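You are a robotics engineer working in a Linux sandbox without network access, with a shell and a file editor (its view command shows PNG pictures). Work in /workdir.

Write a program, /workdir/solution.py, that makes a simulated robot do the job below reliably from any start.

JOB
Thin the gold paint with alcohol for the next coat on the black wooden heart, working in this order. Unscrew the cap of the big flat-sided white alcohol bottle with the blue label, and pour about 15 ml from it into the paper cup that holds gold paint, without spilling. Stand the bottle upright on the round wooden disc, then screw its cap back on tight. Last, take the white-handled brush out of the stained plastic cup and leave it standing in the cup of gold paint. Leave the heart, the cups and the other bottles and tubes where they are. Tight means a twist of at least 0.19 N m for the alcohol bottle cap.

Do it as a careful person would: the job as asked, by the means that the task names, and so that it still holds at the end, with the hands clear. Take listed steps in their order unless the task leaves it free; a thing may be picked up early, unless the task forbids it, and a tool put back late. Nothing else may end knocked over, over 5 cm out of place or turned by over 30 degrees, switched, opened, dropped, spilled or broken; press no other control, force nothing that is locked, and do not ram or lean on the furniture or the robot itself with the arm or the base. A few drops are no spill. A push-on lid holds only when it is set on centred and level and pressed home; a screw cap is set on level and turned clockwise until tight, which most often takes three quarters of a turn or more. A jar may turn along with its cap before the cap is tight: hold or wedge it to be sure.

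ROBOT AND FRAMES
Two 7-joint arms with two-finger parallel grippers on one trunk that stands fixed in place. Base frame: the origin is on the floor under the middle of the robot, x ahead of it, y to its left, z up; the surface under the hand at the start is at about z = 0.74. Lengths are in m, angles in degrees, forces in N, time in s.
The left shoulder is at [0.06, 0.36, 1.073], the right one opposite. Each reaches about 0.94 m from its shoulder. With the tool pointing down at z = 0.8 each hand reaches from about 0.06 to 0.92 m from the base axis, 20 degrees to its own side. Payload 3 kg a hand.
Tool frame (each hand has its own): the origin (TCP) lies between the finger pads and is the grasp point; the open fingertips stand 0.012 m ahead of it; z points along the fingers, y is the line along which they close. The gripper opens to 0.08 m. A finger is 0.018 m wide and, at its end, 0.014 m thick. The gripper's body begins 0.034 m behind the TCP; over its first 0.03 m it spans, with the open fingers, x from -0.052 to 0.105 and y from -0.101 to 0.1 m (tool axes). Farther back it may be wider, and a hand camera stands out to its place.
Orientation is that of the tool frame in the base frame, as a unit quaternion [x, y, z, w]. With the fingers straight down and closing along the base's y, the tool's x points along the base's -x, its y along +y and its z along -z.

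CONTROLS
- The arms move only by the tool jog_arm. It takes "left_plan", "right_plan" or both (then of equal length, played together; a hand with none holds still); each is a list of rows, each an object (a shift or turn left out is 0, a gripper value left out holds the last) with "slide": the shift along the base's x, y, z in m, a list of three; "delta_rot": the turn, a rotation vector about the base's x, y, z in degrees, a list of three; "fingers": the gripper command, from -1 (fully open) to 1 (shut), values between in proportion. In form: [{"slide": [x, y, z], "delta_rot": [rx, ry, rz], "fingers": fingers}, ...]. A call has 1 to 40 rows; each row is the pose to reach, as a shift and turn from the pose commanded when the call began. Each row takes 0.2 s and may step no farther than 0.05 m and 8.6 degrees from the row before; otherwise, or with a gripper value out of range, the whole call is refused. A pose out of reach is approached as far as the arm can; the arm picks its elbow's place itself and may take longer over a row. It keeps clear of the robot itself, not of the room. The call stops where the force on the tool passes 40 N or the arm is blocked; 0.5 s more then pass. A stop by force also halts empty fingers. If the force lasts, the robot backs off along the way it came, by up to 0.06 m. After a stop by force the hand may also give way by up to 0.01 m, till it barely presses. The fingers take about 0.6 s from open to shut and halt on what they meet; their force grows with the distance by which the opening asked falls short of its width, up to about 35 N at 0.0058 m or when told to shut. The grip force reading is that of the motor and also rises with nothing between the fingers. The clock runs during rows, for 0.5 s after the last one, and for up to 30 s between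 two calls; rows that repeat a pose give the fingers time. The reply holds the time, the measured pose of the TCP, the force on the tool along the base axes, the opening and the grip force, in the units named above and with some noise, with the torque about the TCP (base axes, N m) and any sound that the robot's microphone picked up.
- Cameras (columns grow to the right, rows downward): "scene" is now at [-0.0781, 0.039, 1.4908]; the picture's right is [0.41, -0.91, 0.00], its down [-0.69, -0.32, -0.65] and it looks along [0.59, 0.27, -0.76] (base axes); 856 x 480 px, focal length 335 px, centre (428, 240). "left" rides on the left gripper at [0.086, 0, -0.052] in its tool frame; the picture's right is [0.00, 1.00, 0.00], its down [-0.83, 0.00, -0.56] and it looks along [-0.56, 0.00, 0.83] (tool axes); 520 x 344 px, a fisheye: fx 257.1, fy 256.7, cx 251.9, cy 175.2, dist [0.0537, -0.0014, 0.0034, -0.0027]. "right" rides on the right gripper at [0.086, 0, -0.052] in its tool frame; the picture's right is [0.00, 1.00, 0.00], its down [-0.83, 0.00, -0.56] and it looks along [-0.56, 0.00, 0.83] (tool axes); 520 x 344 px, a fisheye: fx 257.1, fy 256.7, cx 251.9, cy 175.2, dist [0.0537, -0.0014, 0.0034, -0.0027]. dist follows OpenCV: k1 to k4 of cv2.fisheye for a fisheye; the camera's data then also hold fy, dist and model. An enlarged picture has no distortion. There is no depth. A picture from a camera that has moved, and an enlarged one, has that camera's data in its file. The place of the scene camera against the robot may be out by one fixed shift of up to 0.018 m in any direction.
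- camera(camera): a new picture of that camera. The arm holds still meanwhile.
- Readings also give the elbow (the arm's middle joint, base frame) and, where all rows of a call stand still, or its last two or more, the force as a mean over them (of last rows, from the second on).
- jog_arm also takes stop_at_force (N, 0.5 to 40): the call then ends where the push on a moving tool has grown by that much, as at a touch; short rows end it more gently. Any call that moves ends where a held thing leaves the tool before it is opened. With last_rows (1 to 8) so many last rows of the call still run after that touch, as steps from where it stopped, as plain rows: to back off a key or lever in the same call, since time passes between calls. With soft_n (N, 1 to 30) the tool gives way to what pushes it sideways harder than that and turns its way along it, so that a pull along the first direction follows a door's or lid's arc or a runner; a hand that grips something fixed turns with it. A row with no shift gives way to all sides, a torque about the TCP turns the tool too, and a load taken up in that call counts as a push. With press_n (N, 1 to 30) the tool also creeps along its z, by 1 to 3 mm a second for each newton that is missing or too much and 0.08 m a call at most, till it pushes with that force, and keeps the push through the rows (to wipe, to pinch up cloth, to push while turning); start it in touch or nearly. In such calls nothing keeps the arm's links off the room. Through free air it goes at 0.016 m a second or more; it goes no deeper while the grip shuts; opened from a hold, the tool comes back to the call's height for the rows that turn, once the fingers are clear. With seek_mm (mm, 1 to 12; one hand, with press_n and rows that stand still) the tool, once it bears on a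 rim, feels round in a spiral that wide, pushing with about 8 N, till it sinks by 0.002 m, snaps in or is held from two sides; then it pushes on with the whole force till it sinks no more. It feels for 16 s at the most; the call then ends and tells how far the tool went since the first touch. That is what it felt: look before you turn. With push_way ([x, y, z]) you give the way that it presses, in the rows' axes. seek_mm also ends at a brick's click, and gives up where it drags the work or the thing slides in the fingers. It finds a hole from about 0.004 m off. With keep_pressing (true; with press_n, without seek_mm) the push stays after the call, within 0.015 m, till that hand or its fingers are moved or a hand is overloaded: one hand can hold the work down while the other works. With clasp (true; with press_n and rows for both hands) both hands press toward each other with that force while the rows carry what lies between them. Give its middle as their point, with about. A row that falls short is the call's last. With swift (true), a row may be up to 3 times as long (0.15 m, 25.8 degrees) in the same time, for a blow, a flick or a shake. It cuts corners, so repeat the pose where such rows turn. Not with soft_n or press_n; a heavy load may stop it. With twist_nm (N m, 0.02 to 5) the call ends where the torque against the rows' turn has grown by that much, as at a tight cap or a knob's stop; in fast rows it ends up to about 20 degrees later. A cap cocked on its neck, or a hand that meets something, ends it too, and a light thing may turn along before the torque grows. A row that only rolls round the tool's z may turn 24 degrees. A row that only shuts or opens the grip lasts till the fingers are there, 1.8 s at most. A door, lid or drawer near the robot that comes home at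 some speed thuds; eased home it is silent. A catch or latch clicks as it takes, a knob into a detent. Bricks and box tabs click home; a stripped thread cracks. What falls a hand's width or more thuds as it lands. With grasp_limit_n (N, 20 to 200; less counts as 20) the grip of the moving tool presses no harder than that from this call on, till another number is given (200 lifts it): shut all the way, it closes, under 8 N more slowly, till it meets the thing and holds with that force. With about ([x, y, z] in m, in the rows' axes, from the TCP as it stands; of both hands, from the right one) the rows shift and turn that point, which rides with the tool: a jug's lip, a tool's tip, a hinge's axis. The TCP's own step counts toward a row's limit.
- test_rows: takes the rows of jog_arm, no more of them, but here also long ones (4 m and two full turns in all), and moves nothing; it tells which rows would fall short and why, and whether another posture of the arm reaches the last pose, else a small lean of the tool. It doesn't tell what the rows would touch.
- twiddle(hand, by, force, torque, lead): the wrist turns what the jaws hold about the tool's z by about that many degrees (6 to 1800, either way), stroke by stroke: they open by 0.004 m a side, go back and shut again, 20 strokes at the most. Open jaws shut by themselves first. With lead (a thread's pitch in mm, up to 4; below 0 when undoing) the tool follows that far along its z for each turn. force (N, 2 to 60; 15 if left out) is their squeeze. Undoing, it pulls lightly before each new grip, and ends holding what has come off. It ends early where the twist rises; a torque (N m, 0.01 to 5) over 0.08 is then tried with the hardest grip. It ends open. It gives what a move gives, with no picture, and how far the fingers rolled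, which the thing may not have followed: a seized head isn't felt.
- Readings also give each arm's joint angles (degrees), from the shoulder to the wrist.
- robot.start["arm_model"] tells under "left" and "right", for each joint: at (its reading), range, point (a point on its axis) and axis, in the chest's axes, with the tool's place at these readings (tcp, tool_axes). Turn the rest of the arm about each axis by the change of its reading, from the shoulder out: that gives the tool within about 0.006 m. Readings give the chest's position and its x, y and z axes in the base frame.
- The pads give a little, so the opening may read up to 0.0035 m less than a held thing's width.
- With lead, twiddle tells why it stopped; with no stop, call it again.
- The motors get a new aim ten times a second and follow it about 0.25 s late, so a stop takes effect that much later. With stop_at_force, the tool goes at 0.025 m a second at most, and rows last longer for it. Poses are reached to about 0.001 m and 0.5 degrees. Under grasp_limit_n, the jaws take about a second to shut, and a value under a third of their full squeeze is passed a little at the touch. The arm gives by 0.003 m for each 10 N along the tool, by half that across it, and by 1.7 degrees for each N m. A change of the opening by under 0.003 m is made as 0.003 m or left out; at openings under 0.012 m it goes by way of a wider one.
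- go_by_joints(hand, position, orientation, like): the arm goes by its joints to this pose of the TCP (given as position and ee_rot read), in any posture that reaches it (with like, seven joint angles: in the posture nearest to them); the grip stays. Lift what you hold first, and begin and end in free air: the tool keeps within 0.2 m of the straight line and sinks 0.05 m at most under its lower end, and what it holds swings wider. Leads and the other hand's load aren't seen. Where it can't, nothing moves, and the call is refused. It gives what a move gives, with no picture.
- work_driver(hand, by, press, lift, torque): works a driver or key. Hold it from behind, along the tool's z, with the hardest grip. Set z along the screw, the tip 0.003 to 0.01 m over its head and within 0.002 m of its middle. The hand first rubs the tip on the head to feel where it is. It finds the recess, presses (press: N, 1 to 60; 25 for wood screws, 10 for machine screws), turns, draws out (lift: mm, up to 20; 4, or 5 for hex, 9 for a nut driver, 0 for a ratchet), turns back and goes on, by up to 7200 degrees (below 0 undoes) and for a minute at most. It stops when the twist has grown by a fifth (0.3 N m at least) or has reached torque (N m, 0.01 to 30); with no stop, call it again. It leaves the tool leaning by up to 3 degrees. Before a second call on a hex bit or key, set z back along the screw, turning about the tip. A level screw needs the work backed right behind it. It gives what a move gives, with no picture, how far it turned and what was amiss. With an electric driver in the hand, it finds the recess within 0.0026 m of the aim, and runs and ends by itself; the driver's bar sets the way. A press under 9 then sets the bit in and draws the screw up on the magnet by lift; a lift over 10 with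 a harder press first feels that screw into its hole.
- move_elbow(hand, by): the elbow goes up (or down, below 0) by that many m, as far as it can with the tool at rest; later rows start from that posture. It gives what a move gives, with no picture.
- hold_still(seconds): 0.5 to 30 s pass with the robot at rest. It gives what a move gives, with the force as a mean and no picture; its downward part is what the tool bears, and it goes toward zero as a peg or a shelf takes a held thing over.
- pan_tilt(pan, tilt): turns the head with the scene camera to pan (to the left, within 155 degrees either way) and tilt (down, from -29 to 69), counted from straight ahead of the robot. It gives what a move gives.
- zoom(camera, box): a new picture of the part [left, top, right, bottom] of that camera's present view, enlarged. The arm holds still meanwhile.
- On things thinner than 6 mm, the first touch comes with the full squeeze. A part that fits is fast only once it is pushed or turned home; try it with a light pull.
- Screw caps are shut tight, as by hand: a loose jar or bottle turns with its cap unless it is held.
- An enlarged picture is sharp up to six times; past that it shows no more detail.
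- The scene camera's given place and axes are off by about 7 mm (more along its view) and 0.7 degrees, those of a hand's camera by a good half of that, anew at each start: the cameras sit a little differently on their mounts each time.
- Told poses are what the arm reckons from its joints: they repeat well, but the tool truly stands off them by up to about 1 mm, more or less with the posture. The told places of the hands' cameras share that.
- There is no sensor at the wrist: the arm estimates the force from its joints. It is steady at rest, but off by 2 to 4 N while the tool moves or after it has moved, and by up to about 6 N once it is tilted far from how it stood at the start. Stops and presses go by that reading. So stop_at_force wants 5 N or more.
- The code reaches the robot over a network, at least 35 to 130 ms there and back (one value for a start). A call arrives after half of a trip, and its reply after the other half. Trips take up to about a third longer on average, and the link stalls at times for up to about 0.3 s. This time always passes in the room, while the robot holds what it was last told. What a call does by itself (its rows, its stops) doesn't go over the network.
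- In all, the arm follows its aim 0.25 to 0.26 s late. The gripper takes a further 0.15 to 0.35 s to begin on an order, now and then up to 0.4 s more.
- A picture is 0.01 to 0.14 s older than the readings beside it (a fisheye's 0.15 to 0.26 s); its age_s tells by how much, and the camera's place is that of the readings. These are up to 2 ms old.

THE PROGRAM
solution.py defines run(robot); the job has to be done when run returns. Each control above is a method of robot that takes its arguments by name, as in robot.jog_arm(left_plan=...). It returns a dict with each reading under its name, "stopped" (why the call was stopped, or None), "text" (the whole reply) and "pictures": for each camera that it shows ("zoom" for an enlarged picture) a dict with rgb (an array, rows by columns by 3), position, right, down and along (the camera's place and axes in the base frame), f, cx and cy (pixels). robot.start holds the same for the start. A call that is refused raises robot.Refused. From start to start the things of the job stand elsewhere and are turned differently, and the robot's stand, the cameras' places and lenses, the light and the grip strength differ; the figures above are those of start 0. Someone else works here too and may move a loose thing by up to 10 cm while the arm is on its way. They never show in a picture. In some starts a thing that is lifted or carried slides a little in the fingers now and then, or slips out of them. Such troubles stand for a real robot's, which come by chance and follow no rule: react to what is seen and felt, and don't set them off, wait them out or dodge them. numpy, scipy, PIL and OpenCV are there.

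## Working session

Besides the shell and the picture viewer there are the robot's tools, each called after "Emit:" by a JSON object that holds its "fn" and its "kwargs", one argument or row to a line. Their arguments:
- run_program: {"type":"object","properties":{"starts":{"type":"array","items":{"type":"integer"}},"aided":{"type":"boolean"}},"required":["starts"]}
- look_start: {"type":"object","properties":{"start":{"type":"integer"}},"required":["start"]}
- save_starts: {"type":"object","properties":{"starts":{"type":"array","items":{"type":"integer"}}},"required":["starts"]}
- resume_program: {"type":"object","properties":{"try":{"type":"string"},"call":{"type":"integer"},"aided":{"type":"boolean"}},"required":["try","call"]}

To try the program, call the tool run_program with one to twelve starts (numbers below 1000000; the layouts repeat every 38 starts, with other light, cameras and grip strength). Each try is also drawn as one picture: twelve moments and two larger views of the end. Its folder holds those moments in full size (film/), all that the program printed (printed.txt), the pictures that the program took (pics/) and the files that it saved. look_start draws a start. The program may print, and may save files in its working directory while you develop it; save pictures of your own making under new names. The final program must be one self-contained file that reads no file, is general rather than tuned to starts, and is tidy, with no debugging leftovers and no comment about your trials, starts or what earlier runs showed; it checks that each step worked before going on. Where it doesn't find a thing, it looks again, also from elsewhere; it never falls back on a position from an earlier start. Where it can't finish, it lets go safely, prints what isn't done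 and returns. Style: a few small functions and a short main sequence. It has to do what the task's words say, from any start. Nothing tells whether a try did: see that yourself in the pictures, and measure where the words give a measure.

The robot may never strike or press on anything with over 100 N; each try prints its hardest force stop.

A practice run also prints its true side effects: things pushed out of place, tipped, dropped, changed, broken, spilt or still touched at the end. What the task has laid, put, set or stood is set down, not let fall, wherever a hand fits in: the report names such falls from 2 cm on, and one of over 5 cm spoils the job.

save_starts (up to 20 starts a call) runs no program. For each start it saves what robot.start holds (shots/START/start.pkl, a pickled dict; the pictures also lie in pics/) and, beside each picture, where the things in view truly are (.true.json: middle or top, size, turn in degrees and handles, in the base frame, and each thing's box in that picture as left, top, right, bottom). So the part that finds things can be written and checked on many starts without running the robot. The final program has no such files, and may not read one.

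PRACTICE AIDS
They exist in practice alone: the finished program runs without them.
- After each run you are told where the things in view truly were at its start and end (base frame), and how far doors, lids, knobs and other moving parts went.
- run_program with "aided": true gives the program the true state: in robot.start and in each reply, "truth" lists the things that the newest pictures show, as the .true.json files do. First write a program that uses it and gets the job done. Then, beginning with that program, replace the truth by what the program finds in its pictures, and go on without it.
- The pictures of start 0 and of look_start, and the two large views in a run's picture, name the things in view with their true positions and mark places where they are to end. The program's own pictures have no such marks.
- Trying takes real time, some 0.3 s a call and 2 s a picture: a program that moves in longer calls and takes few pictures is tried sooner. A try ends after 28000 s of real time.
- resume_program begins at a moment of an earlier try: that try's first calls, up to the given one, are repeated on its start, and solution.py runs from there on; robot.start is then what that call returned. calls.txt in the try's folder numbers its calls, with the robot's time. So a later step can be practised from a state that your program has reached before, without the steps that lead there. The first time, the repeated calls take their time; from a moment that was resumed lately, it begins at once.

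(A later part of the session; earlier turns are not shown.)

```bash
cd /workdir; cat src/10_base.py src/20_arm.py
```

```text
"""Thin the gold paint: open the alcohol bottle, pour 15 ml, stand it on the disc, cap it, move the brush.

The hand cameras survey the table, calibrate themselves on it and map what stands there.
Every reach is then planned against that map, and every step is checked by sight or touch.
"""
import contextlib
import copy
import functools
import itertools

import cv2
import numpy as np
from scipy import interpolate, ndimage, optimize, spatial
from scipy.spatial.transform import Rotation

TABLE = 0.74
UP = np.array([0.0, 0.0, 1.0])
RNG = np.random.default_rng(0)


class Trouble(Exception):
    """A step could not be done."""


# ---------------------------------------------------------------- geometry

def unit(v):
    v = np.asarray(v, float)
    return v / (np.linalg.norm(v, axis=-1, keepdims=True) + 1e-12)


def turn(x=0.0, y=0.0, z=0.0):
    """The pose that turns by this rotation vector (degrees)."""
    return pose(rotation=Rotation.from_rotvec([x, y, z], degrees=True).as_matrix())


def pose(position=(0, 0, 0), rotation=np.eye(3)):
    T = np.eye(4)
    T[:3, :3], T[:3, 3] = rotation, position
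    return T


def apply(T, points):
    """Points (n, 3) carried by one pose or by a stack of poses."""
    return points @ np.swapaxes(T[..., :3, :3], -1, -2) + T[..., None, :3, 3]


def raised(T, height):
    return pose(UP * height) @ T


def difference(a, b):
    """Shift and rotation vector (degrees) that lead from pose a to pose b."""
    rotation = Rotation.from_matrix(b[:3, :3] @ a[:3, :3].T)
    return b[:3, 3] - a[:3, 3], rotation.as_rotvec(degrees=True)


def between(a, b, count):
    """count poses on the straight way from a (left out) to b."""
    shift, spin = difference(a, b)
    return [pose(a[:3, 3] + s * shift, turn(*s * spin)[:3, :3] @ a[:3, :3])
            for s in np.linspace(0, 1, count + 1)[1:]]


def slant(pitch, camera_up=True):
    """A tool that points along +x, pitch degrees below level, its jaws closing level."""
    return turn(y=90 + pitch) @ turn(z=180 * camera_up)


def ring(radius, height=0.0, count=32):
    a = np.linspace(0, 2 * np.pi, count, endpoint=False)
    return np.stack([radius * np.cos(a), radius * np.sin(a), np.full(count, height)], 1)


def ranked(scores, limit=None):
    """Indices of the finite scores, best first."""
    order = np.argsort(-scores)
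    return order[np.isfinite(scores[order])][:limit]


# ---------------------------------------------------------------- the arms

CAMERA = pose([0.086, 0, -0.052]) @ turn(y=-34.25) @ turn(z=90)   # in the tool frame
# Balls that cover the hand: x, y, z in the tool frame, and radius.
HAND = np.array([(0, y, z, 0.024) for z in (-0.056, -0.092) for y in np.linspace(-0.083, 0.083, 7)]
                + [(0, 0, z, 0.048) for z in (-0.135, -0.175, -0.215, -0.255)]
                + [(-0.039, y, z, 0.018) for y in (-0.0105, 0.0105) for z in (-0.0525, -0.0735)]
                + [(0.092, 0, -0.065, 0.021), (0.058, 0, -0.082, 0.013), (0, -0.068, -0.128, 0.029), (0, 0.068, -0.128, 0.029)])
# Balls that cover the links: at a joint, then so far along two joint axes (mirrored for the other arm), and radius.
LINKS = [(1, 1, 0.06, 2, 0, 0.08), (1, 1, -0.06, 2, 0, 0.08), (2, 1, 0, 2, 0, 0.07),
         (3, 3, 0.055, 4, 0, 0.072), (3, 3, -0.055, 4, 0, 0.072),
         (4, 4, 0.37, 5, 0, 0.065), (4, 4, 0.30, 5, 0, 0.062), (4, 4, 0.24, 5, 0.005, 0.06),
         (4, 4, 0.18, 5, 0.045, 0.052), (4, 4, 0.12, 5, 0.072, 0.046), (4, 4, 0.06, 5, 0.082, 0.05),
         (4, 4, 0, 5, 0.075, 0.062), (4, 4, 0, 5, 0.01, 0.058)]
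FINGER = [(0.007, 0.005, 0.012), (0.011, -0.007, 0.014), (0.019, -0.02, 0.016), (0.024, -0.032, 0.016)]
NO_LOAD = np.zeros((0, 4))
OPEN = 0.08
ELBOW_FOLD, WRIST_FOLD = 160, 5       # bent farther, the arm comes too near itself


class Arm:
    """One arm: its kinematics, its clearance from the room, and its moves."""

    def __init__(self, robot, state, side, room):
        self.robot, self.state, self.side, self.room = robot, state, side, room
        self.sign = 1 if side == 'left' else -1
        model, chest = state['arm_model'][side], np.array(state['chest position'])
        self.zero = np.array(model['at'])
        self.low, self.high = np.array(model['range']).T
        self.high[3], self.low[5] = ELBOW_FOLD, WRIST_FOLD
        self.points, self.axes = model['point'] + chest, unit(model['axis'])
        self.tool = pose(model['tcp'] + chest, Rotation.from_matrix(np.transpose(model['tool_axes'])).as_matrix())
        self.column = np.array([(*self.points[0, :2], z, 0.095) for z in np.arange(TABLE + 0.05, 1.1, 0.07)] + [(*chest, 0.07)])
        self.other = None
        self.held = None
        self.grasp = np.eye(4)       # pose of what the hand holds, in the tool frame
        self.mount = np.eye(4)       # true pose of the hand camera in its nominal frame

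    def read(self, name):
        return np.array(self.state[f'{self.side}_{name}'])

    @property
    def joints(self):
        return self.read('joint angles')

    @property
    def pose(self):
        return pose(self.read('position'), Rotation.from_quat(self.read('ee_rot')).as_matrix())

    @property
    def load(self):
        return NO_LOAD if self.held is None else self.held.carried(self.grasp)

    @property
    def parked(self):
        """The posture in which it waits: high up, and as far out to its side as there is room."""
        out = 40.0 if self.room.sides[self.side] > 0.72 else 18.0
        return np.array([-out, -38, 0, 132, 0, 86, -out])

    @property
    def rest(self):
        return self.bulk(self.parked, opening=OPEN, load=NO_LOAD)

    def forward(self, q):
        """Tool poses, joint points and joint axes for the postures q (n, 7)."""
        angles = np.radians(np.atleast_2d(q) - self.zero)[:, :, None, None]
        R, t = np.tile(np.eye(3), (len(angles), 1, 1)), np.zeros((len(angles), 3))
        points, axes = np.empty((2, len(angles), 7, 3))
        for i, (point, axis) in enumerate(zip(self.points, self.axes)):
            K = np.cross(np.eye(3), axis)
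            points[:, i], axes[:, i] = R @ point + t, R @ axis
            R = R @ (np.eye(3) + np.sin(angles[:, i]) * K + (1 - np.cos(angles[:, i])) * (K @ K))
            t = points[:, i] - R @ point
        T = np.tile(np.eye(4), (len(angles), 1, 1))
        T[:, :3, :3], T[:, :3, 3] = R, t
        return T @ self.tool, points, axes

    def solve(self, q, error, rows=slice(0, 6), rounds=6):
        """Least joint steps, as the robot takes them, that cancel these rows of error(tool poses)."""
        for _ in range(rounds):
            T, points, axes = self.forward(q)
            J = np.concatenate([np.cross(axes, T[:, None, :3, 3] - points), axes], 2)[:, :, rows]
            e = error(T)
            gram = J.transpose(0, 2, 1) @ J + 1e-4 * np.eye(J.shape[2])
            step = np.degrees(J @ np.linalg.solve(gram, e[..., None]))[..., 0]
            q = np.clip(q + step / np.maximum(1, np.abs(step).max(1, keepdims=True) / 25), self.low, self.high)
        return q, np.abs(e).max(1) < 0.002

    def inverse(self, goals, q, rounds=6):
        def error(T):
            spin = Rotation.from_matrix(goals[:, :3, :3] @ T[:, :3, :3].transpose(0, 2, 1))
            return np.concatenate([goals[:, :3, 3] - T[:, :3, 3], spin.as_rotvec()], 1)
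        return self.solve(q, error, rounds=rounds)

    def balls(self, q, opening=None, load=None):
        """Centres (n, k, 3) and radii (k) of balls over the links, the hand and its load, in that order."""
        half = (self.read('opening') if opening is None else opening) / 2
        fingers = [(0, s * (half + y), z, 0.012) for s in (-1, 1) for y, z in ((0.006, 0.003), (0.017, -0.021))]
        carried = np.vstack([HAND, fingers, self.load if load is None else load])
        T, points, axes = self.forward(q)
        links = [points[:, j] + self.sign * (s * axes[:, a] - t * axes[:, b]) for j, a, s, b, t, _ in LINKS]
        centres = np.concatenate([np.stack(links, 1), apply(T, carried[:, :3])], 1)
        return centres, np.concatenate([[link[-1] for link in LINKS], carried[:, 3]])

    def outline(self):
        """Balls (base frame) that cover what the hand camera sees of its own fingers."""
        half = self.read('opening') / 2
        balls = np.array([(0, s * (half + y), z, r) for s in (-1, 1) for y, z, r in FINGER])
        return np.column_stack([apply(self.pose, balls[:, :3]), balls[:, 3]])

    def bulk(self, q=None, **how):
        """Balls (base frame) that cover the arm in these postures, or in its present one."""
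        centres, radii = self.balls(self.joints if q is None else q, **how)
        return np.column_stack([centres.reshape(-1, 3), np.tile(radii, len(centres))])

    def clearance(self, q, opening=None, load=None, skip=(), partner=None, exact=False):
        """How far each posture keeps from the room (but for the things in skip) and from the robot.

        partner holds the balls to assume for the other arm. In exact moves the hand may come nearer."""
        centres, radii = self.balls(q, opening, load)
        body = len(LINKS) + len(HAND)
        rest = np.vstack([self.other.column, self.other.bulk() if partner is None else partner])
        gaps = ball_distance(centres, rest) - radii
        gaps[:, 2:] = np.minimum(gaps[:, 2:], self.room.distance(centres[:, 2:], [*skip, self.held, self.other.held]) - radii[2:])
        gaps[:, 8:] = np.minimum(gaps[:, 8:], ball_distance(centres[:, 8:], self.column) - radii[8:] - 0.01)
        gaps[:, len(LINKS):] *= 1 + 0.3 * exact
        gaps[:, body:body + 4] *= 1 + 1.5 * exact
        return np.minimum(gaps.min(1), (centres[:, :body, 2] - radii[:body] - TABLE).min(1) * (1 + 1.5 * exact))

    def trace(self, paths, q, need, how):
        """Follow each path from near its posture in q: the score, whether the margins are kept, and the postures.

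        The score grows with the clearance and the room left in the joints, and falls as the elbow swings out."""
        q, alive = self.inverse(paths[:, 0], q, 22)
        ways, score, kept = np.repeat(q[:, None], paths.shape[1], 1), np.full(len(q), np.inf), alive.copy()
        for step in range(paths.shape[1]):
            i = np.flatnonzero(alive)
            if not len(i):
                break
            last = ways[i, step - 1]
            ways[i, step], reached = self.inverse(paths[i, step], last, 5)
            q = ways[i, step]
            room = np.minimum(np.minimum(q - self.low, self.high - q).min(1), q[:, 3] - 30)
            gap = self.clearance(q, exact=True, **how)
            alive[i] = reached & (gap > need - 0.03) & (np.abs(q - last).max(1) < 35)
            kept[i] &= (gap > need) & (room > 500 * need)
            score[i] = np.minimum(score[i], np.minimum(gap / 0.03, 1) + np.minimum(0.6, np.minimum(room / 40, room / 10 - 0.9)))
        score -= 0.0004 * np.abs(ways[:, 0] - self.joints).sum(1) + 0.003 * np.abs(ways[..., 2]).max(1)
        return np.where(alive, score, -np.inf), kept & alive, ways

    def postures(self, paths, need=0.01, seeds=12, **how):
        """For each path of tool poses (c, m, 4, 4), the score of the best way along it (-inf: none) and its postures.

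        The search begins with random postures and then varies the most promising ones."""
        which = np.repeat(np.arange(len(paths)), seeds)
        q = RNG.uniform(self.low, self.high, (len(which), 7)) * [.6, .9, .7, 1, 1, .9, 1]
        q[:, 3], q[::seeds] = 110, self.joints
        best, ways = np.full(len(paths), -np.inf), np.zeros((*paths.shape[:2], 7))
        for spread in (25, 10, 0):
            score, kept, found = self.trace(paths[which], q, need, how)
            for i in ranked(np.where(kept, score, -np.inf)):
                if score[i] > best[which[i]]:
                    best[which[i]], ways[which[i]] = score[i], found[i]
            order = ranked(score)
            firsts = np.sort(np.unique(which[order], return_index=True)[1])
            parents = np.repeat(order[firsts][:len(paths) // 6 + 3], seeds)
            if not len(parents):
                break
            which, q = which[parents], found[parents, 0] + RNG.normal(0, spread, (len(parents), 7))
        return best, ways

    def vantages(self, target, bearings=range(0, 360, 30), slopes=(30, 45, 60, 75), reaches=(0.28, 0.38, 0.52), partner=None):
        """Postures, with their scores, in which the hand camera has a free sight of the target."""
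        offsets = np.array([(turn(z=bearing) @ turn(y=-slope))[:3, 0] * reach
                            for bearing, slope, reach in itertools.product(bearings, slopes, reaches)])
        lines = target + np.linspace(0.15, 1, 18)[:, None] * offsets[:, None]
        partner = self.other.bulk() if partner is None else partner
        gaps = self.room.distance(lines)
        free = np.minimum(gaps, ball_distance(lines, partner))[:, 4:].min(1)
        merits = np.minimum(free, 0.04) * 25 + np.minimum(gaps.min(1), 0.02) * 50 + np.minimum(unit(offsets)[:, 2], 0.7) * 3
        merits = np.where(free > 0.01, merits - 4 * np.linalg.norm(offsets, axis=1), -np.inf)
        tools = aimed(target + offsets, target)
        scores, ways = self.postures(tools[:, None], need=0.015, seeds=3, partner=partner)
        return scores + np.repeat(merits, len(tools) // len(merits)), ways

    def route(self, goal, upright=None, count=24):
        """Postures that lead clear of everything to the posture goal, or None.

        upright is a direction in the tool frame that has to keep pointing up."""
        ends = np.array([self.joints, goal])
        heights = self.forward(ends)[0][:, 2, 3]
        s, fine = np.linspace(0, 1, count), np.linspace(0, 1, 4 * count - 3)
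        need = np.minimum(0.025, self.clearance(ends) - 0.002)
        if need[1] < -0.002:
            return None
        need = np.minimum(0.025, np.minimum(need[0] + 0.1 * s, need[1] + 0.1 * (1 - s)))
        for tries, spread in ((12, 10), (120, 45), (400, 80)):
            bend = np.linspace(0, 1, tries)[:, None, None] * np.sin(np.pi * s)[:, None]
            q = ends[0] + np.outer(s, ends[1] - ends[0]) + bend * RNG.normal(0, spread, (tries, 1, 7))
            z = (np.interp(s, [0, 1], heights) + bend[..., 0] * RNG.uniform(0, 0.3, (tries, 1))).ravel()

            def error(T):
                lean = [] if upright is None else np.cross(T[:, :3, :3] @ upright, UP).T[:2]
                return np.column_stack([z - T[:, 2, 3], *lean])
            q, ok = self.solve(q.reshape(-1, 7), error, slice(2, 3 if upright is None else 5), 10)
            ok &= self.clearance(q) > np.tile(need, tries)
            q = q.reshape(tries, count, 7)
            q[:, -1] = goal
            steps = np.abs(np.diff(q, axis=1)).max(2)
            good = ok.reshape(tries, count)[:, 1:-1].all(1) & (steps.max(1) < 22)
            for i in ranked(np.where(good, -steps.sum(1), -np.inf), 10):
                route = interpolate.interp1d(s, q[i], axis=0)(fine)
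                if (self.clearance(route) > np.interp(fine, s, need) - 0.005).all():
                    return route
        return None

    def detour(self, goal):
        """A route through a narrow pass, or None: trees of short clear stretches grow from both ends till they meet."""
        ends = np.array([self.joints, goal])
        least, trees = self.clearance(ends) - 0.002, [[end[None]] for end in ends]
        for side in (0, 1) * 40 * int(least[1] > 0):
            tips, others = (np.array([branch[-1] for branch in trees[k]]) for k in (side, 1 - side))
            met = spatial.distance.cdist(others, tips).min(1).argsort()[:5]
            aims = RNG.normal(RNG.choice(np.vstack([tips, others]), 60), 25).clip(self.low + 4, self.high - 4)
            aims = np.vstack([others[met], aims])
            near = spatial.distance.cdist(aims, tips).argmin(1)
            shifts = (aims - tips[near])[:, None]
            lines = tips[near, None] + unit(shifts) * np.minimum(np.linalg.norm(shifts, axis=2), np.arange(1.5, 31, 1.5))[..., None]
            need = np.minimum(0.02, (least + 0.0004 * np.linalg.norm(lines[:, :, None] - ends, axis=3)).min(2))
            counts = np.cumprod(self.clearance(lines.reshape(-1, 7)).reshape(need.shape) > need, 1).sum(1)
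            for i in np.flatnonzero(counts):
                branch = np.vstack([trees[side][near[i]], lines[i, :counts[i]]])
                if i < len(met) and np.allclose(branch[-1], aims[i]):
                    return np.vstack([branch, trees[1 - side][met[i]][::-1]])[::1 - 2 * side]
                trees[side].append(branch)
        return None

    def call(self, control, **arguments):
        reply = getattr(self.robot, control)(**arguments)
        self.state.update(reply)
        thing = self.held
        if thing is not None:
            thing.pose = self.pose @ self.grasp
            if self.read('opening') < 0.002 or f'{self.side} hand): the held thing left' in str(reply['stopped']):
                self.held, thing.lost, thing.pose = None, thing, pose([*thing.place[:2], TABLE])
                raise Trouble(f'the {thing.name} has slipped out of the fingers')
        return reply

    def follow(self, route, upright=None):
        """Drive along a route in hops, the shorter the nearer it passes to anything."""
        tools, gaps, at = self.forward(route)[0], self.clearance(route), 0

        def safe(end):
            line = np.linspace(route[at], route[end], end - at + 1)
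            if upright is not None and (self.forward(line)[0][:, 2, :3] @ upright).min() < 0.998:
                return False
            gap = self.clearance(line)
            return (gap > np.minimum(gaps[at:end + 1] - 0.002, 0.04)).all() and np.ptp(line, axis=0).max() < 6 + 600 * gap.min()
        while at < len(route) - 1:
            at = max([at + 1, *itertools.takewhile(safe, range(at + 2, len(route)))])
            reply = self.call('go_by_joints', hand=self.side, position=tools[at, :3, 3].tolist(),
                              orientation=Rotation.from_matrix(tools[at, :3, :3]).as_quat().tolist(),
                              like=route[at].tolist())
            if reply['stopped']:
                raise Trouble(f'the {self.side} arm was stopped on its way: {reply["stopped"]}')

    def head_for(self, scores, goals):
        """Go to the best of these postures that can be reached; tells which, or None."""
        upright = self.pose[2, :3] if isinstance(self.held, Bottle) else None
        direct = ((i, self.route(goals[i], upright)) for i in ranked(scores, 8))
        winding = ((i, self.detour(goals[i])) for i in ranked(scores, 3 * (upright is None)))
        for i, route in itertools.chain(direct, winding):
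            if route is not None:
                with contextlib.suppress(self.robot.Refused):
                    self.follow(route, upright)
                    return i
        return None

    def travel(self, scores, ways):
        """Go to the start of the best of these ways that can be reached; tells which."""
        i = self.head_for(scores, ways[:, 0])
        if i is None:
            raise Trouble(f'the {self.side} arm finds no clear way')
        return i

    def move(self, *goals, speed=0.1, spin=25, opening=None, **options):
        """Straight moves through the goals at speed (m/s) and spin (degrees/s); tells why it stopped."""
        poses = [self.pose]
        for goal in goals:
            shift, angle = map(np.linalg.norm, difference(poses[-1], goal))
            poses += between(poses[-1], goal, int(np.ceil(max(shift / speed, angle / spin, 0.01) / 0.2)))
        grip = {} if opening is None else {'fingers': 1 - 2 * opening / OPEN}
        for i in range(0, len(poses) - 1, 40):
            steps = [difference(poses[i], p) for p in poses[i + 1:i + 41]]
            rows = [{'slide': s.tolist(), 'delta_rot': r.tolist(), **grip} for s, r in steps]
            reply = self.call('jog_arm', **{f'{self.side}_plan': rows}, **options)
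            if reply['stopped']:
                return reply['stopped']
            if 'out of reach' in reply['text'] and np.linalg.norm(difference(self.pose, poses[i + len(rows)])[0]) > 0.003:
                raise Trouble(f'the {self.side} arm falls short')
        return None

    def grip(self, opening, **options):
        """Set the jaws (0 shuts them); tells how far open they then are."""
        self.call('jog_arm', **{f'{self.side}_plan': [{'fingers': 1 - 2 * opening / OPEN}]}, **options)
        return float(self.read('opening'))

    def hold(self, thing):
        """Count the thing, as it now lies, as part of the hand."""
        self.held, self.grasp = thing, np.linalg.inv(self.pose) @ thing.pose

    def release(self, opening):
        self.held = None
        self.grip(opening)

    def lower(self, depth):
        """Sink by depth at most, till the hand or its load bears on something; tells whether it did."""
        goal = raised(self.pose, -depth)
        for _ in range(4):
            height = self.pose[2, 3]
            stopped = self.move(goal, speed=0.01, stop_at_force=6)
            if not stopped or height - self.pose[2, 3] < 0.002:
                break
        return bool(stopped)

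    def picture(self):
        self.call('hold_still', seconds=0.5)
        return View(self.robot.camera(camera=self.side)['pictures'][self.side], self)

    def look(self, thing):
        """A picture, and an enlarged one of the thing."""
        view = self.picture()
        return [view, view.enlarged((thing.place + thing.top) / 2, 0.045 + 0.3 * thing.circle[1] + thing.circle[0] + max(thing.stretch))]

    def park(self):
        """Go up and out of the way; where the arms bar each other, they give way by turns."""
        for arm in (self, self.other) * 6:
            if np.abs(self.joints - self.parked).max() < 8:
                return
            if not isinstance(arm.held, Bottle):
                goals = np.clip(RNG.normal(arm.joints, 15, (300, 7)), arm.low + 8, arm.high - 8)
                goals[0] = arm.parked
                merits = np.minimum(arm.clearance(goals), 0.06) - np.abs(goals - goals[0]).mean(1) / 1000
                arm.head_for(merits + (np.arange(300) == 0), goals)
        raise Trouble(f'the {self.side} arm finds no way back')


def aimed(eyes, targets, rolls=range(0, 360, 30)):
    """Tool poses that put the hand camera at each eye, facing its target, in each of the rolls."""
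    eyes, targets = np.broadcast_arrays(np.atleast_2d(eyes), targets)
    along = unit(targets - eyes)
    right = unit(np.cross(along, [0.6, 0.8, 0]))
    cameras = np.array([pose(*p) for p in zip(eyes, np.stack([right, np.cross(along, right), along], 2))])
    tools = np.array([turn(z=roll) @ turn(x=-10) @ np.linalg.inv(CAMERA) for roll in rolls])
    return (cameras[:, None] @ tools).reshape(-1, 4, 4)


def ball_distance(points, balls):
    """Distance of each point from the nearest of the balls (m, 4)."""
    parts = np.array_split(points.reshape(-1, 3), points.size * len(balls) // 6000000 + 1)
    gaps = [(spatial.distance.cdist(part, balls[:, :3]) - balls[:, 3]).min(1) for part in parts]
    return np.concatenate(gaps).reshape(points.shape[:-1])
```

```bash
cd /workdir; cat src/25_view.py src/28_things.py src/29_calibrate.py
```

```text
# ---------------------------------------------------------------- pictures

FAR = 9.0


def blur(image, sigma):
    return cv2.GaussianBlur(image, (0, 0), sigma)


class View:
    """A picture of a hand camera, and the way between its pixels and the base frame."""

    def __init__(self, picture, arm):
        self.arm, self.tool = arm, arm.pose
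        axes = Rotation.from_matrix(np.column_stack([picture[k] for k in ('right', 'down', 'along')]))
        self.nominal = pose((self.tool @ CAMERA)[:3, 3], axes.as_matrix())
        self.focal = np.array([picture['f'], picture.get('fy') or picture['f']])
        self.centre = np.array([picture['cx'], picture['cy']]) - 0.5
        self.lens = np.array(picture['dist']) if picture.get('model') == 'fisheye' else None
        self.rgb = np.ascontiguousarray(picture['rgb'], np.uint8)
        self.depth = self.free_depth()

    @property
    def colour(self):
        return np.float32(self.rgb)

    @property
    def grey(self):
        return self.colour.mean(2)

    @property
    def clear(self):
        return np.float32(self.depth == FAR)

    def soft(self):
        return blur(self.colour, 0.7 if self.lens is not None else 1.0)

    @property
    def pose(self):
        return self.nominal @ self.arm.mount

    @property
    def eye(self):
        return self.pose[:3, 3]

    def project(self, points):
        T = self.pose
        local = (points - T[:3, 3]) @ T[:3, :3]
        across = np.hypot(local[..., 0], local[..., 1]) + 1e-9
        angle = np.minimum(np.arctan2(across, local[..., 2]), 1.5)
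        reach = np.tan(angle) if self.lens is None else angle * np.polyval([*self.lens[::-1], 1], angle ** 2)
        return self.centre + self.focal * local[..., :2] * (reach / across)[..., None]

    def bearings(self, pixels):
        """Directions of these pixels in the camera's own frame."""
        flat = (pixels - self.centre) / self.focal
        reach = np.linalg.norm(flat, axis=-1, keepdims=True) + 1e-9
        angle = np.arctan(reach)
        for _ in range(0 if self.lens is None else 8):
            angle = reach / np.polyval([*self.lens[::-1], 1], angle ** 2)
        return np.concatenate([flat / reach * np.sin(angle), np.cos(angle)], -1)

    def sample(self, image, points):
        """What image holds where the points (n, m, 3) appear; 0 outside the picture."""
        return cv2.remap(image, self.project(points).astype(np.float32), None, cv2.INTER_LINEAR)

    def enlarged(self, point, radius):
        """A new, enlarged picture of what lies within radius of the point."""
        size = np.array(self.depth.shape[::-1])
        half = np.clip(self.focal[0] * radius / np.linalg.norm(point - self.eye), 44, size.min() / 2 - 1)
        middle = np.clip(self.project(point), half, size - half)
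        box = [int(v) for v in (*middle - half, *middle + half)]
        return View(self.arm.robot.zoom(camera=self.arm.side, box=box)['pictures']['zoom'], self.arm)

    def papery(self):
        """1 where the picture is bright and has no colour of its own."""
        light = blur(self.colour, 1)
        return ((light.min(2) > 0.8 * light.max(2)) & (light.mean(2) > 0.7 * np.percentile(self.grey, 95))
                & (light.mean(2) > 130)).astype(np.float32)

    def white(self):
        paper = self.colour[self.papery() * self.clear > 0]
        return np.median(paper, 0) if len(paper) > 500 else np.float32(200)

    def shades(self, points):
        """The colours at these points (n, m, 3), as shares of the paper's white."""
        return self.sample(self.soft, points) / self.white

    def free_depth(self):
        """How far each pixel sees before the robot or the lens's rim covers the room."""
        depth = np.zeros(self.rgb.shape[:2], np.float32)
        depth[2:-2, 2:-2] = FAR
        if self.lens is not None:
            depth[self.bearings(np.moveaxis(np.indices(depth.shape)[::-1], 0, -1))[..., 2] < 0.52] = 0
        for *centre, radius in np.vstack([self.arm.other.bulk(load=NO_LOAD) + [0, 0, 0, 0.004], self.arm.outline()]):
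            along = unit(centre - self.eye)
            if along @ self.pose[:3, 2] > 0.3:
                across = unit(np.cross(along, [0.3, 0.5, 0.1]))
                edge = self.project(centre + ring(radius, count=12) @ [across, np.cross(along, across), along])
                depth = np.minimum(depth, cv2.fillConvexPoly(np.full_like(depth, FAR), np.clip(edge, -9999, 9999).astype(np.int32),
                                                             np.linalg.norm(centre - self.eye) - radius / 2))
        return depth


# ---------------------------------------------------------------- the things of the job

def slab(half_x, half_y, height):
    """A level oblong with rounded corners."""
    circle = ring(1, count=48)
    return np.sign(circle) * np.abs(circle) ** 0.4 * [half_x, half_y, 0] + height * UP


def drum(radius, low, high):
    return np.vstack([ring(radius, low), ring(radius, high)])


class Thing:
    """A thing of known shape. Its outlines in a picture are those of its convex parts."""

    parts = ()           # point sets in the thing's own frame
    solids = ()          # upright blocks that hold it: half sizes x and y, corner radius, foot, top
    balls = NO_LOAD      # balls that cover it while it is carried
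    free = (0, 1)        # what a fit may change: shifts x, y, z, then turns about x, y, z
    circle = None        # radius and height of the level circle by which it is spotted
    stretch = (0, 0)     # how far that circle is drawn out along x and y, to a rounded oblong
    floor = TABLE        # the height of what it stands on
    yaws = (0,)          # the turns in which it looks different
    guesses = 1          # how many of those are fitted
    least = 0.35         # the share of its outline that has to show for it to count as found
    play = 0.001         # how far the cameras may differ about its outline while it is held
    lost = None          # once it has dropped: the shape in which it was last seen

    def __init__(self, where=np.eye(4)):
        self.pose = where

    @property
    def place(self):
        return self.pose[:3, 3]

    @property
    def top(self):
        return self.pose[:3] @ [0, 0, self.circle[1], 1]

    def carried(self, grasp):
        return np.column_stack([apply(grasp, self.balls[:, :3]), self.balls[:, 3]])

    def distance(self, points):
        local, gaps = (points - self.place) @ self.pose[:3, :3], []
        for half_x, half_y, corner, foot, top in self.solids:
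            out = np.maximum(np.abs(local - UP * (foot + top) / 2) - [half_x - corner, half_y - corner, (top - foot) / 2], 0)
            gaps.append(np.hypot(np.maximum(np.hypot(out[..., 0], out[..., 1]) - corner, 0), out[..., 2]))
        return np.min(gaps, 0)

    def outline(self, view, count=48):
        """Points (own frame) on the outlines that this view shows, and the outlines' normals in the picture."""
        points, normals, covers = [], [], []
        for part in self.parts:
            pixels, local = view.project(apply(self.pose, part)), apply(np.linalg.inv(view.pose) @ self.pose, part)
            hull = cv2.convexHull(np.float32(local[:, :2] / np.maximum(local[:, 2:], 0.01)), returnPoints=False)[:, 0]
            hull = np.append(hull, hull[0])
            run = np.append(0, np.cumsum(np.linalg.norm(np.diff(pixels[hull], axis=0), axis=1)))
            steps = np.linspace(0, run[-1], count, endpoint=False)
            on = np.stack([np.interp(steps, run, column) for column in part[hull].T], 1)
            pixels = view.project(apply(self.pose, on))
            shown = [all(cv2.pointPolygonTest(cover, tuple(p), True) < -1 for cover in covers) for p in pixels]
            points.append(on[shown])
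            normals.append(unit(np.roll(pixels, 1, 0) - np.roll(pixels, -1, 0))[shown, ::-1] * [-1, 1])
            if np.ptp(part[:, 2]) > 0:
                covers.append(pixels.astype(np.float32))
        return np.vstack(points), np.vstack(normals)

    def edges(self, view, reach):
        """Outline points, their normals, the nearest good edge of each within reach (m), and its weight."""
        points, normals = self.outline(view)
        pixels = view.project(apply(self.pose, points))
        ranges = np.linalg.norm(apply(self.pose, points) - view.eye, axis=1)
        scale = view.focal[0] / np.linalg.norm(self.place - view.eye)
        step = max(0.5, reach * scale / 12)
        span = np.arange(-15, 16) * step
        lines = (pixels[:, None] + span[:, None] * normals[:, None]).astype(np.float32)
        seen = cv2.remap(view.depth, lines, None, cv2.INTER_NEAREST).min(1) > ranges
        profile = cv2.remap(view.soft, lines, None, cv2.INTER_LINEAR)
        slope = np.linalg.norm(ndimage.gaussian_filter1d(profile, 1, axis=1, order=1, mode='nearest'), axis=2)
        slope /= min(step, 1) * (profile.mean((1, 2))[:, None] + 20)
        peak = (slope == ndimage.maximum_filter1d(slope, 3, axis=1))
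        merit = (peak * slope / (slope + 0.06) * np.exp(-0.5 * (span / max(reach * scale * 0.6, 1.2)) ** 2))[:, 1:-1]
        best, rows = merit.argmax(1) + 1, np.arange(len(points))
        a, b, c = (slope[rows, best + k] for k in (-1, 0, 1))
        offset = span[best] + step * ((c - a) / np.maximum(4 * b - 2 * a - 2 * c, 1e-6)).clip(-1, 1)
        weight = b ** 2 / (b ** 2 + 0.02 ** 2) * (merit.max(1) > 0)
        return points[seen], normals[seen], (pixels + offset[:, None] * normals)[seen], weight[seen], scale

    def likeliest(self, poses, views):
        """These poses in the order of how many edges the outlines meet in them."""
        def support(where):
            self.pose = where
            return np.concatenate([self.edges(view, 0.002)[3] for view in views] + [np.zeros(20)]).mean()
        return sorted(poses, key=support, reverse=True)

    def fit(self, views, reach, jaws=None):
        """Move the thing till its outlines lie on edges of the views; tells what share of them then does.

        What the views hardly show stays as it was. Between the jaws of a tool in that pose, it can only slide and pivot."""
        free, frame = (list(self.free), self.pose) if jaws is None else ([0, 2, 4], jaws)
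        start, x = self.pose, np.zeros(len(free))

        def moved(x):
            change = np.zeros(6)
            change[free] = x
            return frame @ pose(change[:3] / 1000) @ turn(*change[3:]) @ np.linalg.inv(frame) @ start

        def misses(x):
            T, out = moved(x), []
            for view, points, normals, edge, weight, scale in found:
                off = ((view.project(apply(T, points)) - edge) * normals).sum(1)
                out.append(np.column_stack([off, 0.1 * scale * apply(T - start, points)]) / max(reach * scale / 3, 0.5))
            return np.vstack(out)

        for reach in np.geomspace(reach, 0.001 if jaws is None else self.play, 6):
            found = [(view, *self.edges(view, reach)) for view in views]
            weight = np.concatenate([each[4] for each in found])
            if len(weight) < 12:
                return 0.0
            for _ in range(3):
                now = misses(x)
                trust = weight[:, None] / np.hypot(1, now[:, :1])
                slopes = np.stack([(trust * (misses(x + step) - now)).ravel() for step in np.eye(len(x))], 1)
                x = x - np.linalg.lstsq(slopes, (trust * now).ravel(), rcond=None)[0]
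            self.pose = moved(x)
        return np.mean(weight * (np.abs(misses(x)[:, 0]) < 1.5))

    def examine(self, views, place):
        """Fit the thing to the views, standing near this place; tells how well it fits."""
        heading, fits = np.degrees(np.arctan2(self.pose[1, 0], self.pose[0, 0])), []
        for self.pose in self.likeliest([pose(place) @ turn(z=heading + yaw) for yaw in self.yaws], views)[:self.guesses]:
            fits.append((self.fit(views, 0.004), self.pose))
        share, self.pose = max(fits, key=lambda fit: fit[0])
        return share


class Pads(Thing):
    """The dark pads of the open fingers."""
    CORNERS = np.array([(6.5, 40, 12), (6.5, 50.5, 12), (9.3, 48.8, -4.2), (9.3, 40, -4.2)]) / 1000
    parts = [np.vstack([CORNERS, CORNERS * [-1, 1, 1]])]
    parts += [parts[0] * [1, -1, 1]]
    free = (0, 1, 2)


class Disc(Thing):
    name = 'wooden disc'
    parts = [ring(0.05, 0.006)]
    solids = [(0.05, 0.05, 0.05, 0, 0.006)]
    circle = (0.05, 0.006)

    def coloured(self, red, green, blue):
        return red > 0.55 and 0.12 < 1 - blue / red < 0.5

    def bears(self, thing):
        return np.linalg.norm(thing.place - self.top) < 0.018


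class Vessel(Thing):
    """A cup in which the brush may lean; its heading is then that of the brush."""
    rest = None          # the pose of the leaning brush
    brush = None

    def examine(self, views, place):
        share = super().examine(views, place)
        return min(share, self.brush.lean_in(self, views)) if self.brush else share


class Cup(Vessel):
    name = 'cup of gold paint'
    parts = [ring(0.0255, 0.055)]
    solids = [(0.0285, 0.0285, 0.0285, 0, 0.056)]
    circle = (0.0255, 0.055)
    rest = pose([-0.012, 0, 0.004]) @ turn(y=30)
    paint = None         # its content before the pouring

    def coloured(self, red, green, blue):
        return red < 0.8 and red - blue > 0.35 * red and green - blue > 0.12 * red

    def content(self, view):
        """Millilitres in the cup, from a new picture: the liquid shows brighter than the far wall above it."""
        view = view.enlarged(self.top - 0.01 * UP, 0.045)
        heights = np.arange(0.006, 0.046, 0.00025)
        radii = 0.0188 + 0.113 * heights
        away = np.arctan2(*(self.place - view.eye)[1::-1]) + np.radians(np.arange(-55, 56, 2.5))
        wall = self.place + np.dstack(np.broadcast_arrays(np.outer(radii, np.cos(away)), np.outer(radii, np.sin(away)), heights[:, None]))
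        mouth = wall + (view.eye - wall) * (self.top[2] - wall[..., 2:]) / (view.eye[2] - wall[..., 2:])
        fall = -ndimage.gaussian_filter1d(np.log(view.sample(view.soft, wall) + 8).mean(2), 3, axis=0, order=1)
        level = np.ma.median(np.ma.array(fall, mask=np.linalg.norm(mouth - self.top, axis=2) > 0.0215), 1).filled(0).argmax()
        return 1e6 * np.pi / 3 / 0.113 * (radii[level] ** 3 - 0.0188 ** 3)


class Brush(Thing):
    """Its frame begins at the tip of the hairs and runs up the black ferrule and the white handle."""
    name = 'brush'
    parts = [np.vstack([drum(0.0038, 0.069, 0.14), ring(0.002, 0.16)]), drum(0.0032, 0.044, 0.069)]
    solids = [(0.004, 0.004, 0.004, 0, 0.16)]
    balls = np.array([(0, 0, z, 0.006) for z in np.arange(0.004, 0.16, 0.014)])
    circle = (0.0, 0.16)
    free = (0, 1, 2, 3, 4)

    def brightness(self, views, heights):
        axis = apply(self.pose, np.outer(heights, UP))[None]
        return np.median([view.shades(axis)[0].min(1) for view in views], 0)

    def likeness(self, views):
        """How much brighter the handle shows than its black end."""
        light = self.brightness(views, [0.052, 0.06, 0.086, 0.1, 0.115, 0.13])
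        return light[2:].min() - light[:2].min()

    def fit(self, views, reach, jaws=None):
        """As for any thing; the step from black to white then tells its place along its length."""
        share, shifts = super().fit(views, reach, jaws), np.arange(-0.04, 0.041, 0.001)
        steps = np.correlate(self.brightness(views, 0.069 + shifts), [-1] * 10 + [0] + [1] * 10) / 10
        self.pose = self.pose @ pose(UP * shifts[10 + steps.argmax()])
        return share * min(steps.max() / 0.2, 1)

    def lean_in(self, cup, views):
        """Find the brush leaning on the rim of this cup; tells how well it shows there."""
        poses = np.array([pose(cup.place) @ turn(z=bearing) @ cup.rest for bearing in range(0, 360, 4)])
        likeness = np.array([Brush(where).likeness(views) for where in poses])
        self.pose = self.likeliest(poses[likeness >= min(likeness.max(), 0.12)], views)[0]
        cup.pose = self.pose @ np.linalg.inv(cup.rest)
        share = super().fit(views, 0.003)
        self.pose = self.pose @ pose(UP * ((cup.pose @ cup.rest)[2, 3] - self.place[2]) / self.pose[2, 2])
        return min(share, 2 * self.likeness(views))


class Tumbler(Vessel):
    name = 'stained cup with the brush'
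    parts = [ring(0.0272, 0.061)]
    solids = [(0.028, 0.028, 0.028, 0, 0.062)]
    circle = (0.0272, 0.061)
    rest = pose([-0.014, 0, 0.0047]) @ turn(y=30)

    def coloured(self, red, green, blue):
        return 0.3 < red < 0.9 and 0.65 * red < green < 1.05 * red and blue > 0.9 * green


class Cap(Thing):
    name = 'cap'
    parts = [ring(0.0138, 0.015), drum(0.0145, 0, 0.014)]
    solids = [(0.0145, 0.0145, 0.0145, 0, 0.015)]
    balls = np.array([(0, 0, 0.0075, 0.016)])
    circle = (0.0142, 0.014)
    least = 0.45

    def coloured(self, red, green, blue):
        return min(red, green, blue) > max(0.5, 0.85 * max(red, green, blue))


class Bottle(Thing):
    name = 'alcohol bottle'
    BODY = np.vstack([slab(0.038, 0.0255, 0.002), slab(0.038, 0.0255, 0.1265), ring(0.013, 0.149)])
    LABELS = [np.array([(x, y, z) for x in (-0.029, 0.029) for z in (0.012, 0.111)]) for y in (-0.0255, 0.0255)]
    CAPPED = [part + 0.154 * UP for part in Cap.parts] + [BODY]
    OPEN = [ring(0.0104, 0.166), drum(0.0114, 0.15, 0.166), BODY, *LABELS]
    solids = [(0.038, 0.0255, 0.01, 0, 0.128), (0.027, 0.02, 0.012, 0.128, 0.143), (0.0145, 0.0145, 0.0145, 0.143, 0.169)]
    balls = np.array([(x, y, z, 0.013) for x in (-0.026, 0, 0.026) for y in (-0.0135, 0.0135)
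                      for z in np.linspace(0.011, 0.117, 6)] + [(0, 0, 0.128, 0.022), (0, 0, 0.156, 0.014)])
    free = (0, 1, 5)
    yaws = range(-90, 90, 10)
    play = 0.003
    capped = True
    wound = 0            # the degrees by which the cap has been screwed back on

    @property
    def parts(self):
        return self.CAPPED if self.capped else self.OPEN

    @property
    def circle(self):
        return (0.0142, 0.168) if self.capped else (0.0104, 0.166)

    def coloured(self, red, green, blue):
        return Cap.coloured(self, red, green, blue) if self.capped else max(red, green, blue) < 0.75


# ---------------------------------------------------------------- calibration of the hand cameras

def pad_sighting(views):
    """Where the TCP is told to be and where the finger pads show it, both from the camera."""
    view = copy.copy(views[0])
    view.rgb = np.percentile([v.rgb for v in views], 75, axis=0)
    view.soft = blur(view.colour, 0.7)
    view.depth = np.full_like(view.depth, FAR)
    points, normals = Pads(view.tool).outline(view)
    shifts = np.array(list(itertools.product(np.arange(-0.015, 0.016, 0.0015), repeat=3)))
    pixels = view.project(apply(view.tool, points + shifts[:, None]))
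    dark, bright = (cv2.remap(np.log(view.grey + 20), (pixels + k * normals).astype(np.float32), None, cv2.INTER_LINEAR)
                    for k in (-3, 3))
    pads = Pads(view.tool @ pose(shifts[(bright - dark).sum(1).argmax()]))
    pads.fit([view], 0.002)
    return apply(np.linalg.inv(view.pose), np.array([view.tool[:3, 3], pads.place]))


def matched_rays(views):
    """For pairs of views, the bearings of the features that show in both."""
    sift, found, pairs = cv2.SIFT_create(contrastThreshold=0.02), [], []
    for view in views:
        large, mask = (cv2.resize(a.astype(np.uint8), None, fx=2, fy=2) for a in (view.grey, view.clear))
        keys, looks = sift.detectAndCompute(large, mask)
        if len(keys) > 8:
            found.append((view, view.bearings(cv2.KeyPoint_convert(keys) / 2 - 0.375), looks))
    for (a, rays_a, looks_a), (b, rays_b, looks_b) in itertools.combinations(found, 2):
        if 0.1 < np.linalg.norm(a.eye - b.eye) < 0.5:
            i = np.array([(m.queryIdx, m.trainIdx) for m, n in cv2.BFMatcher().knnMatch(looks_a, looks_b, 2)
                          if m.distance < 0.75 * n.distance], int).reshape(-1, 2)
            pairs.append((a, b, rays_a[i[:, 0]], rays_b[i[:, 1]]))
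    return pairs


def calibrate(views, arms):
    """Find how the cameras truly sit: their place from the pads, their turn from matched features."""
    sightings = [pad_sighting([view for view in views if view.arm is arm]) for arm in arms]
    pairs = matched_rays(views)

    def misses(x):
        for arm, (told, seen), spin in zip(arms, sightings, x.reshape(-1, 3)):
            arm.mount = pose(told) @ turn(*spin) @ pose(-seen)
        out = []
        for a, b, rays_a, rays_b in pairs:
            p, q, base = rays_a @ a.pose[:3, :3].T, rays_b @ b.pose[:3, :3].T, b.eye - a.eye
            m, n = np.cross(base, p), np.cross(base, q)
            out.append(np.degrees((m * q).sum(1) / np.sqrt((m * m + n * n).sum(1))))
        return np.concatenate(out)

    x = np.zeros(3 * len(arms))
    for gate in (1.5, 0.5, 0.25):
        near = np.abs(misses(x)) < gate
        x = optimize.least_squares(lambda x: np.append(misses(x)[near], x / 10), x, loss='cauchy', f_scale=gate / 5).x
    misses(x)
```

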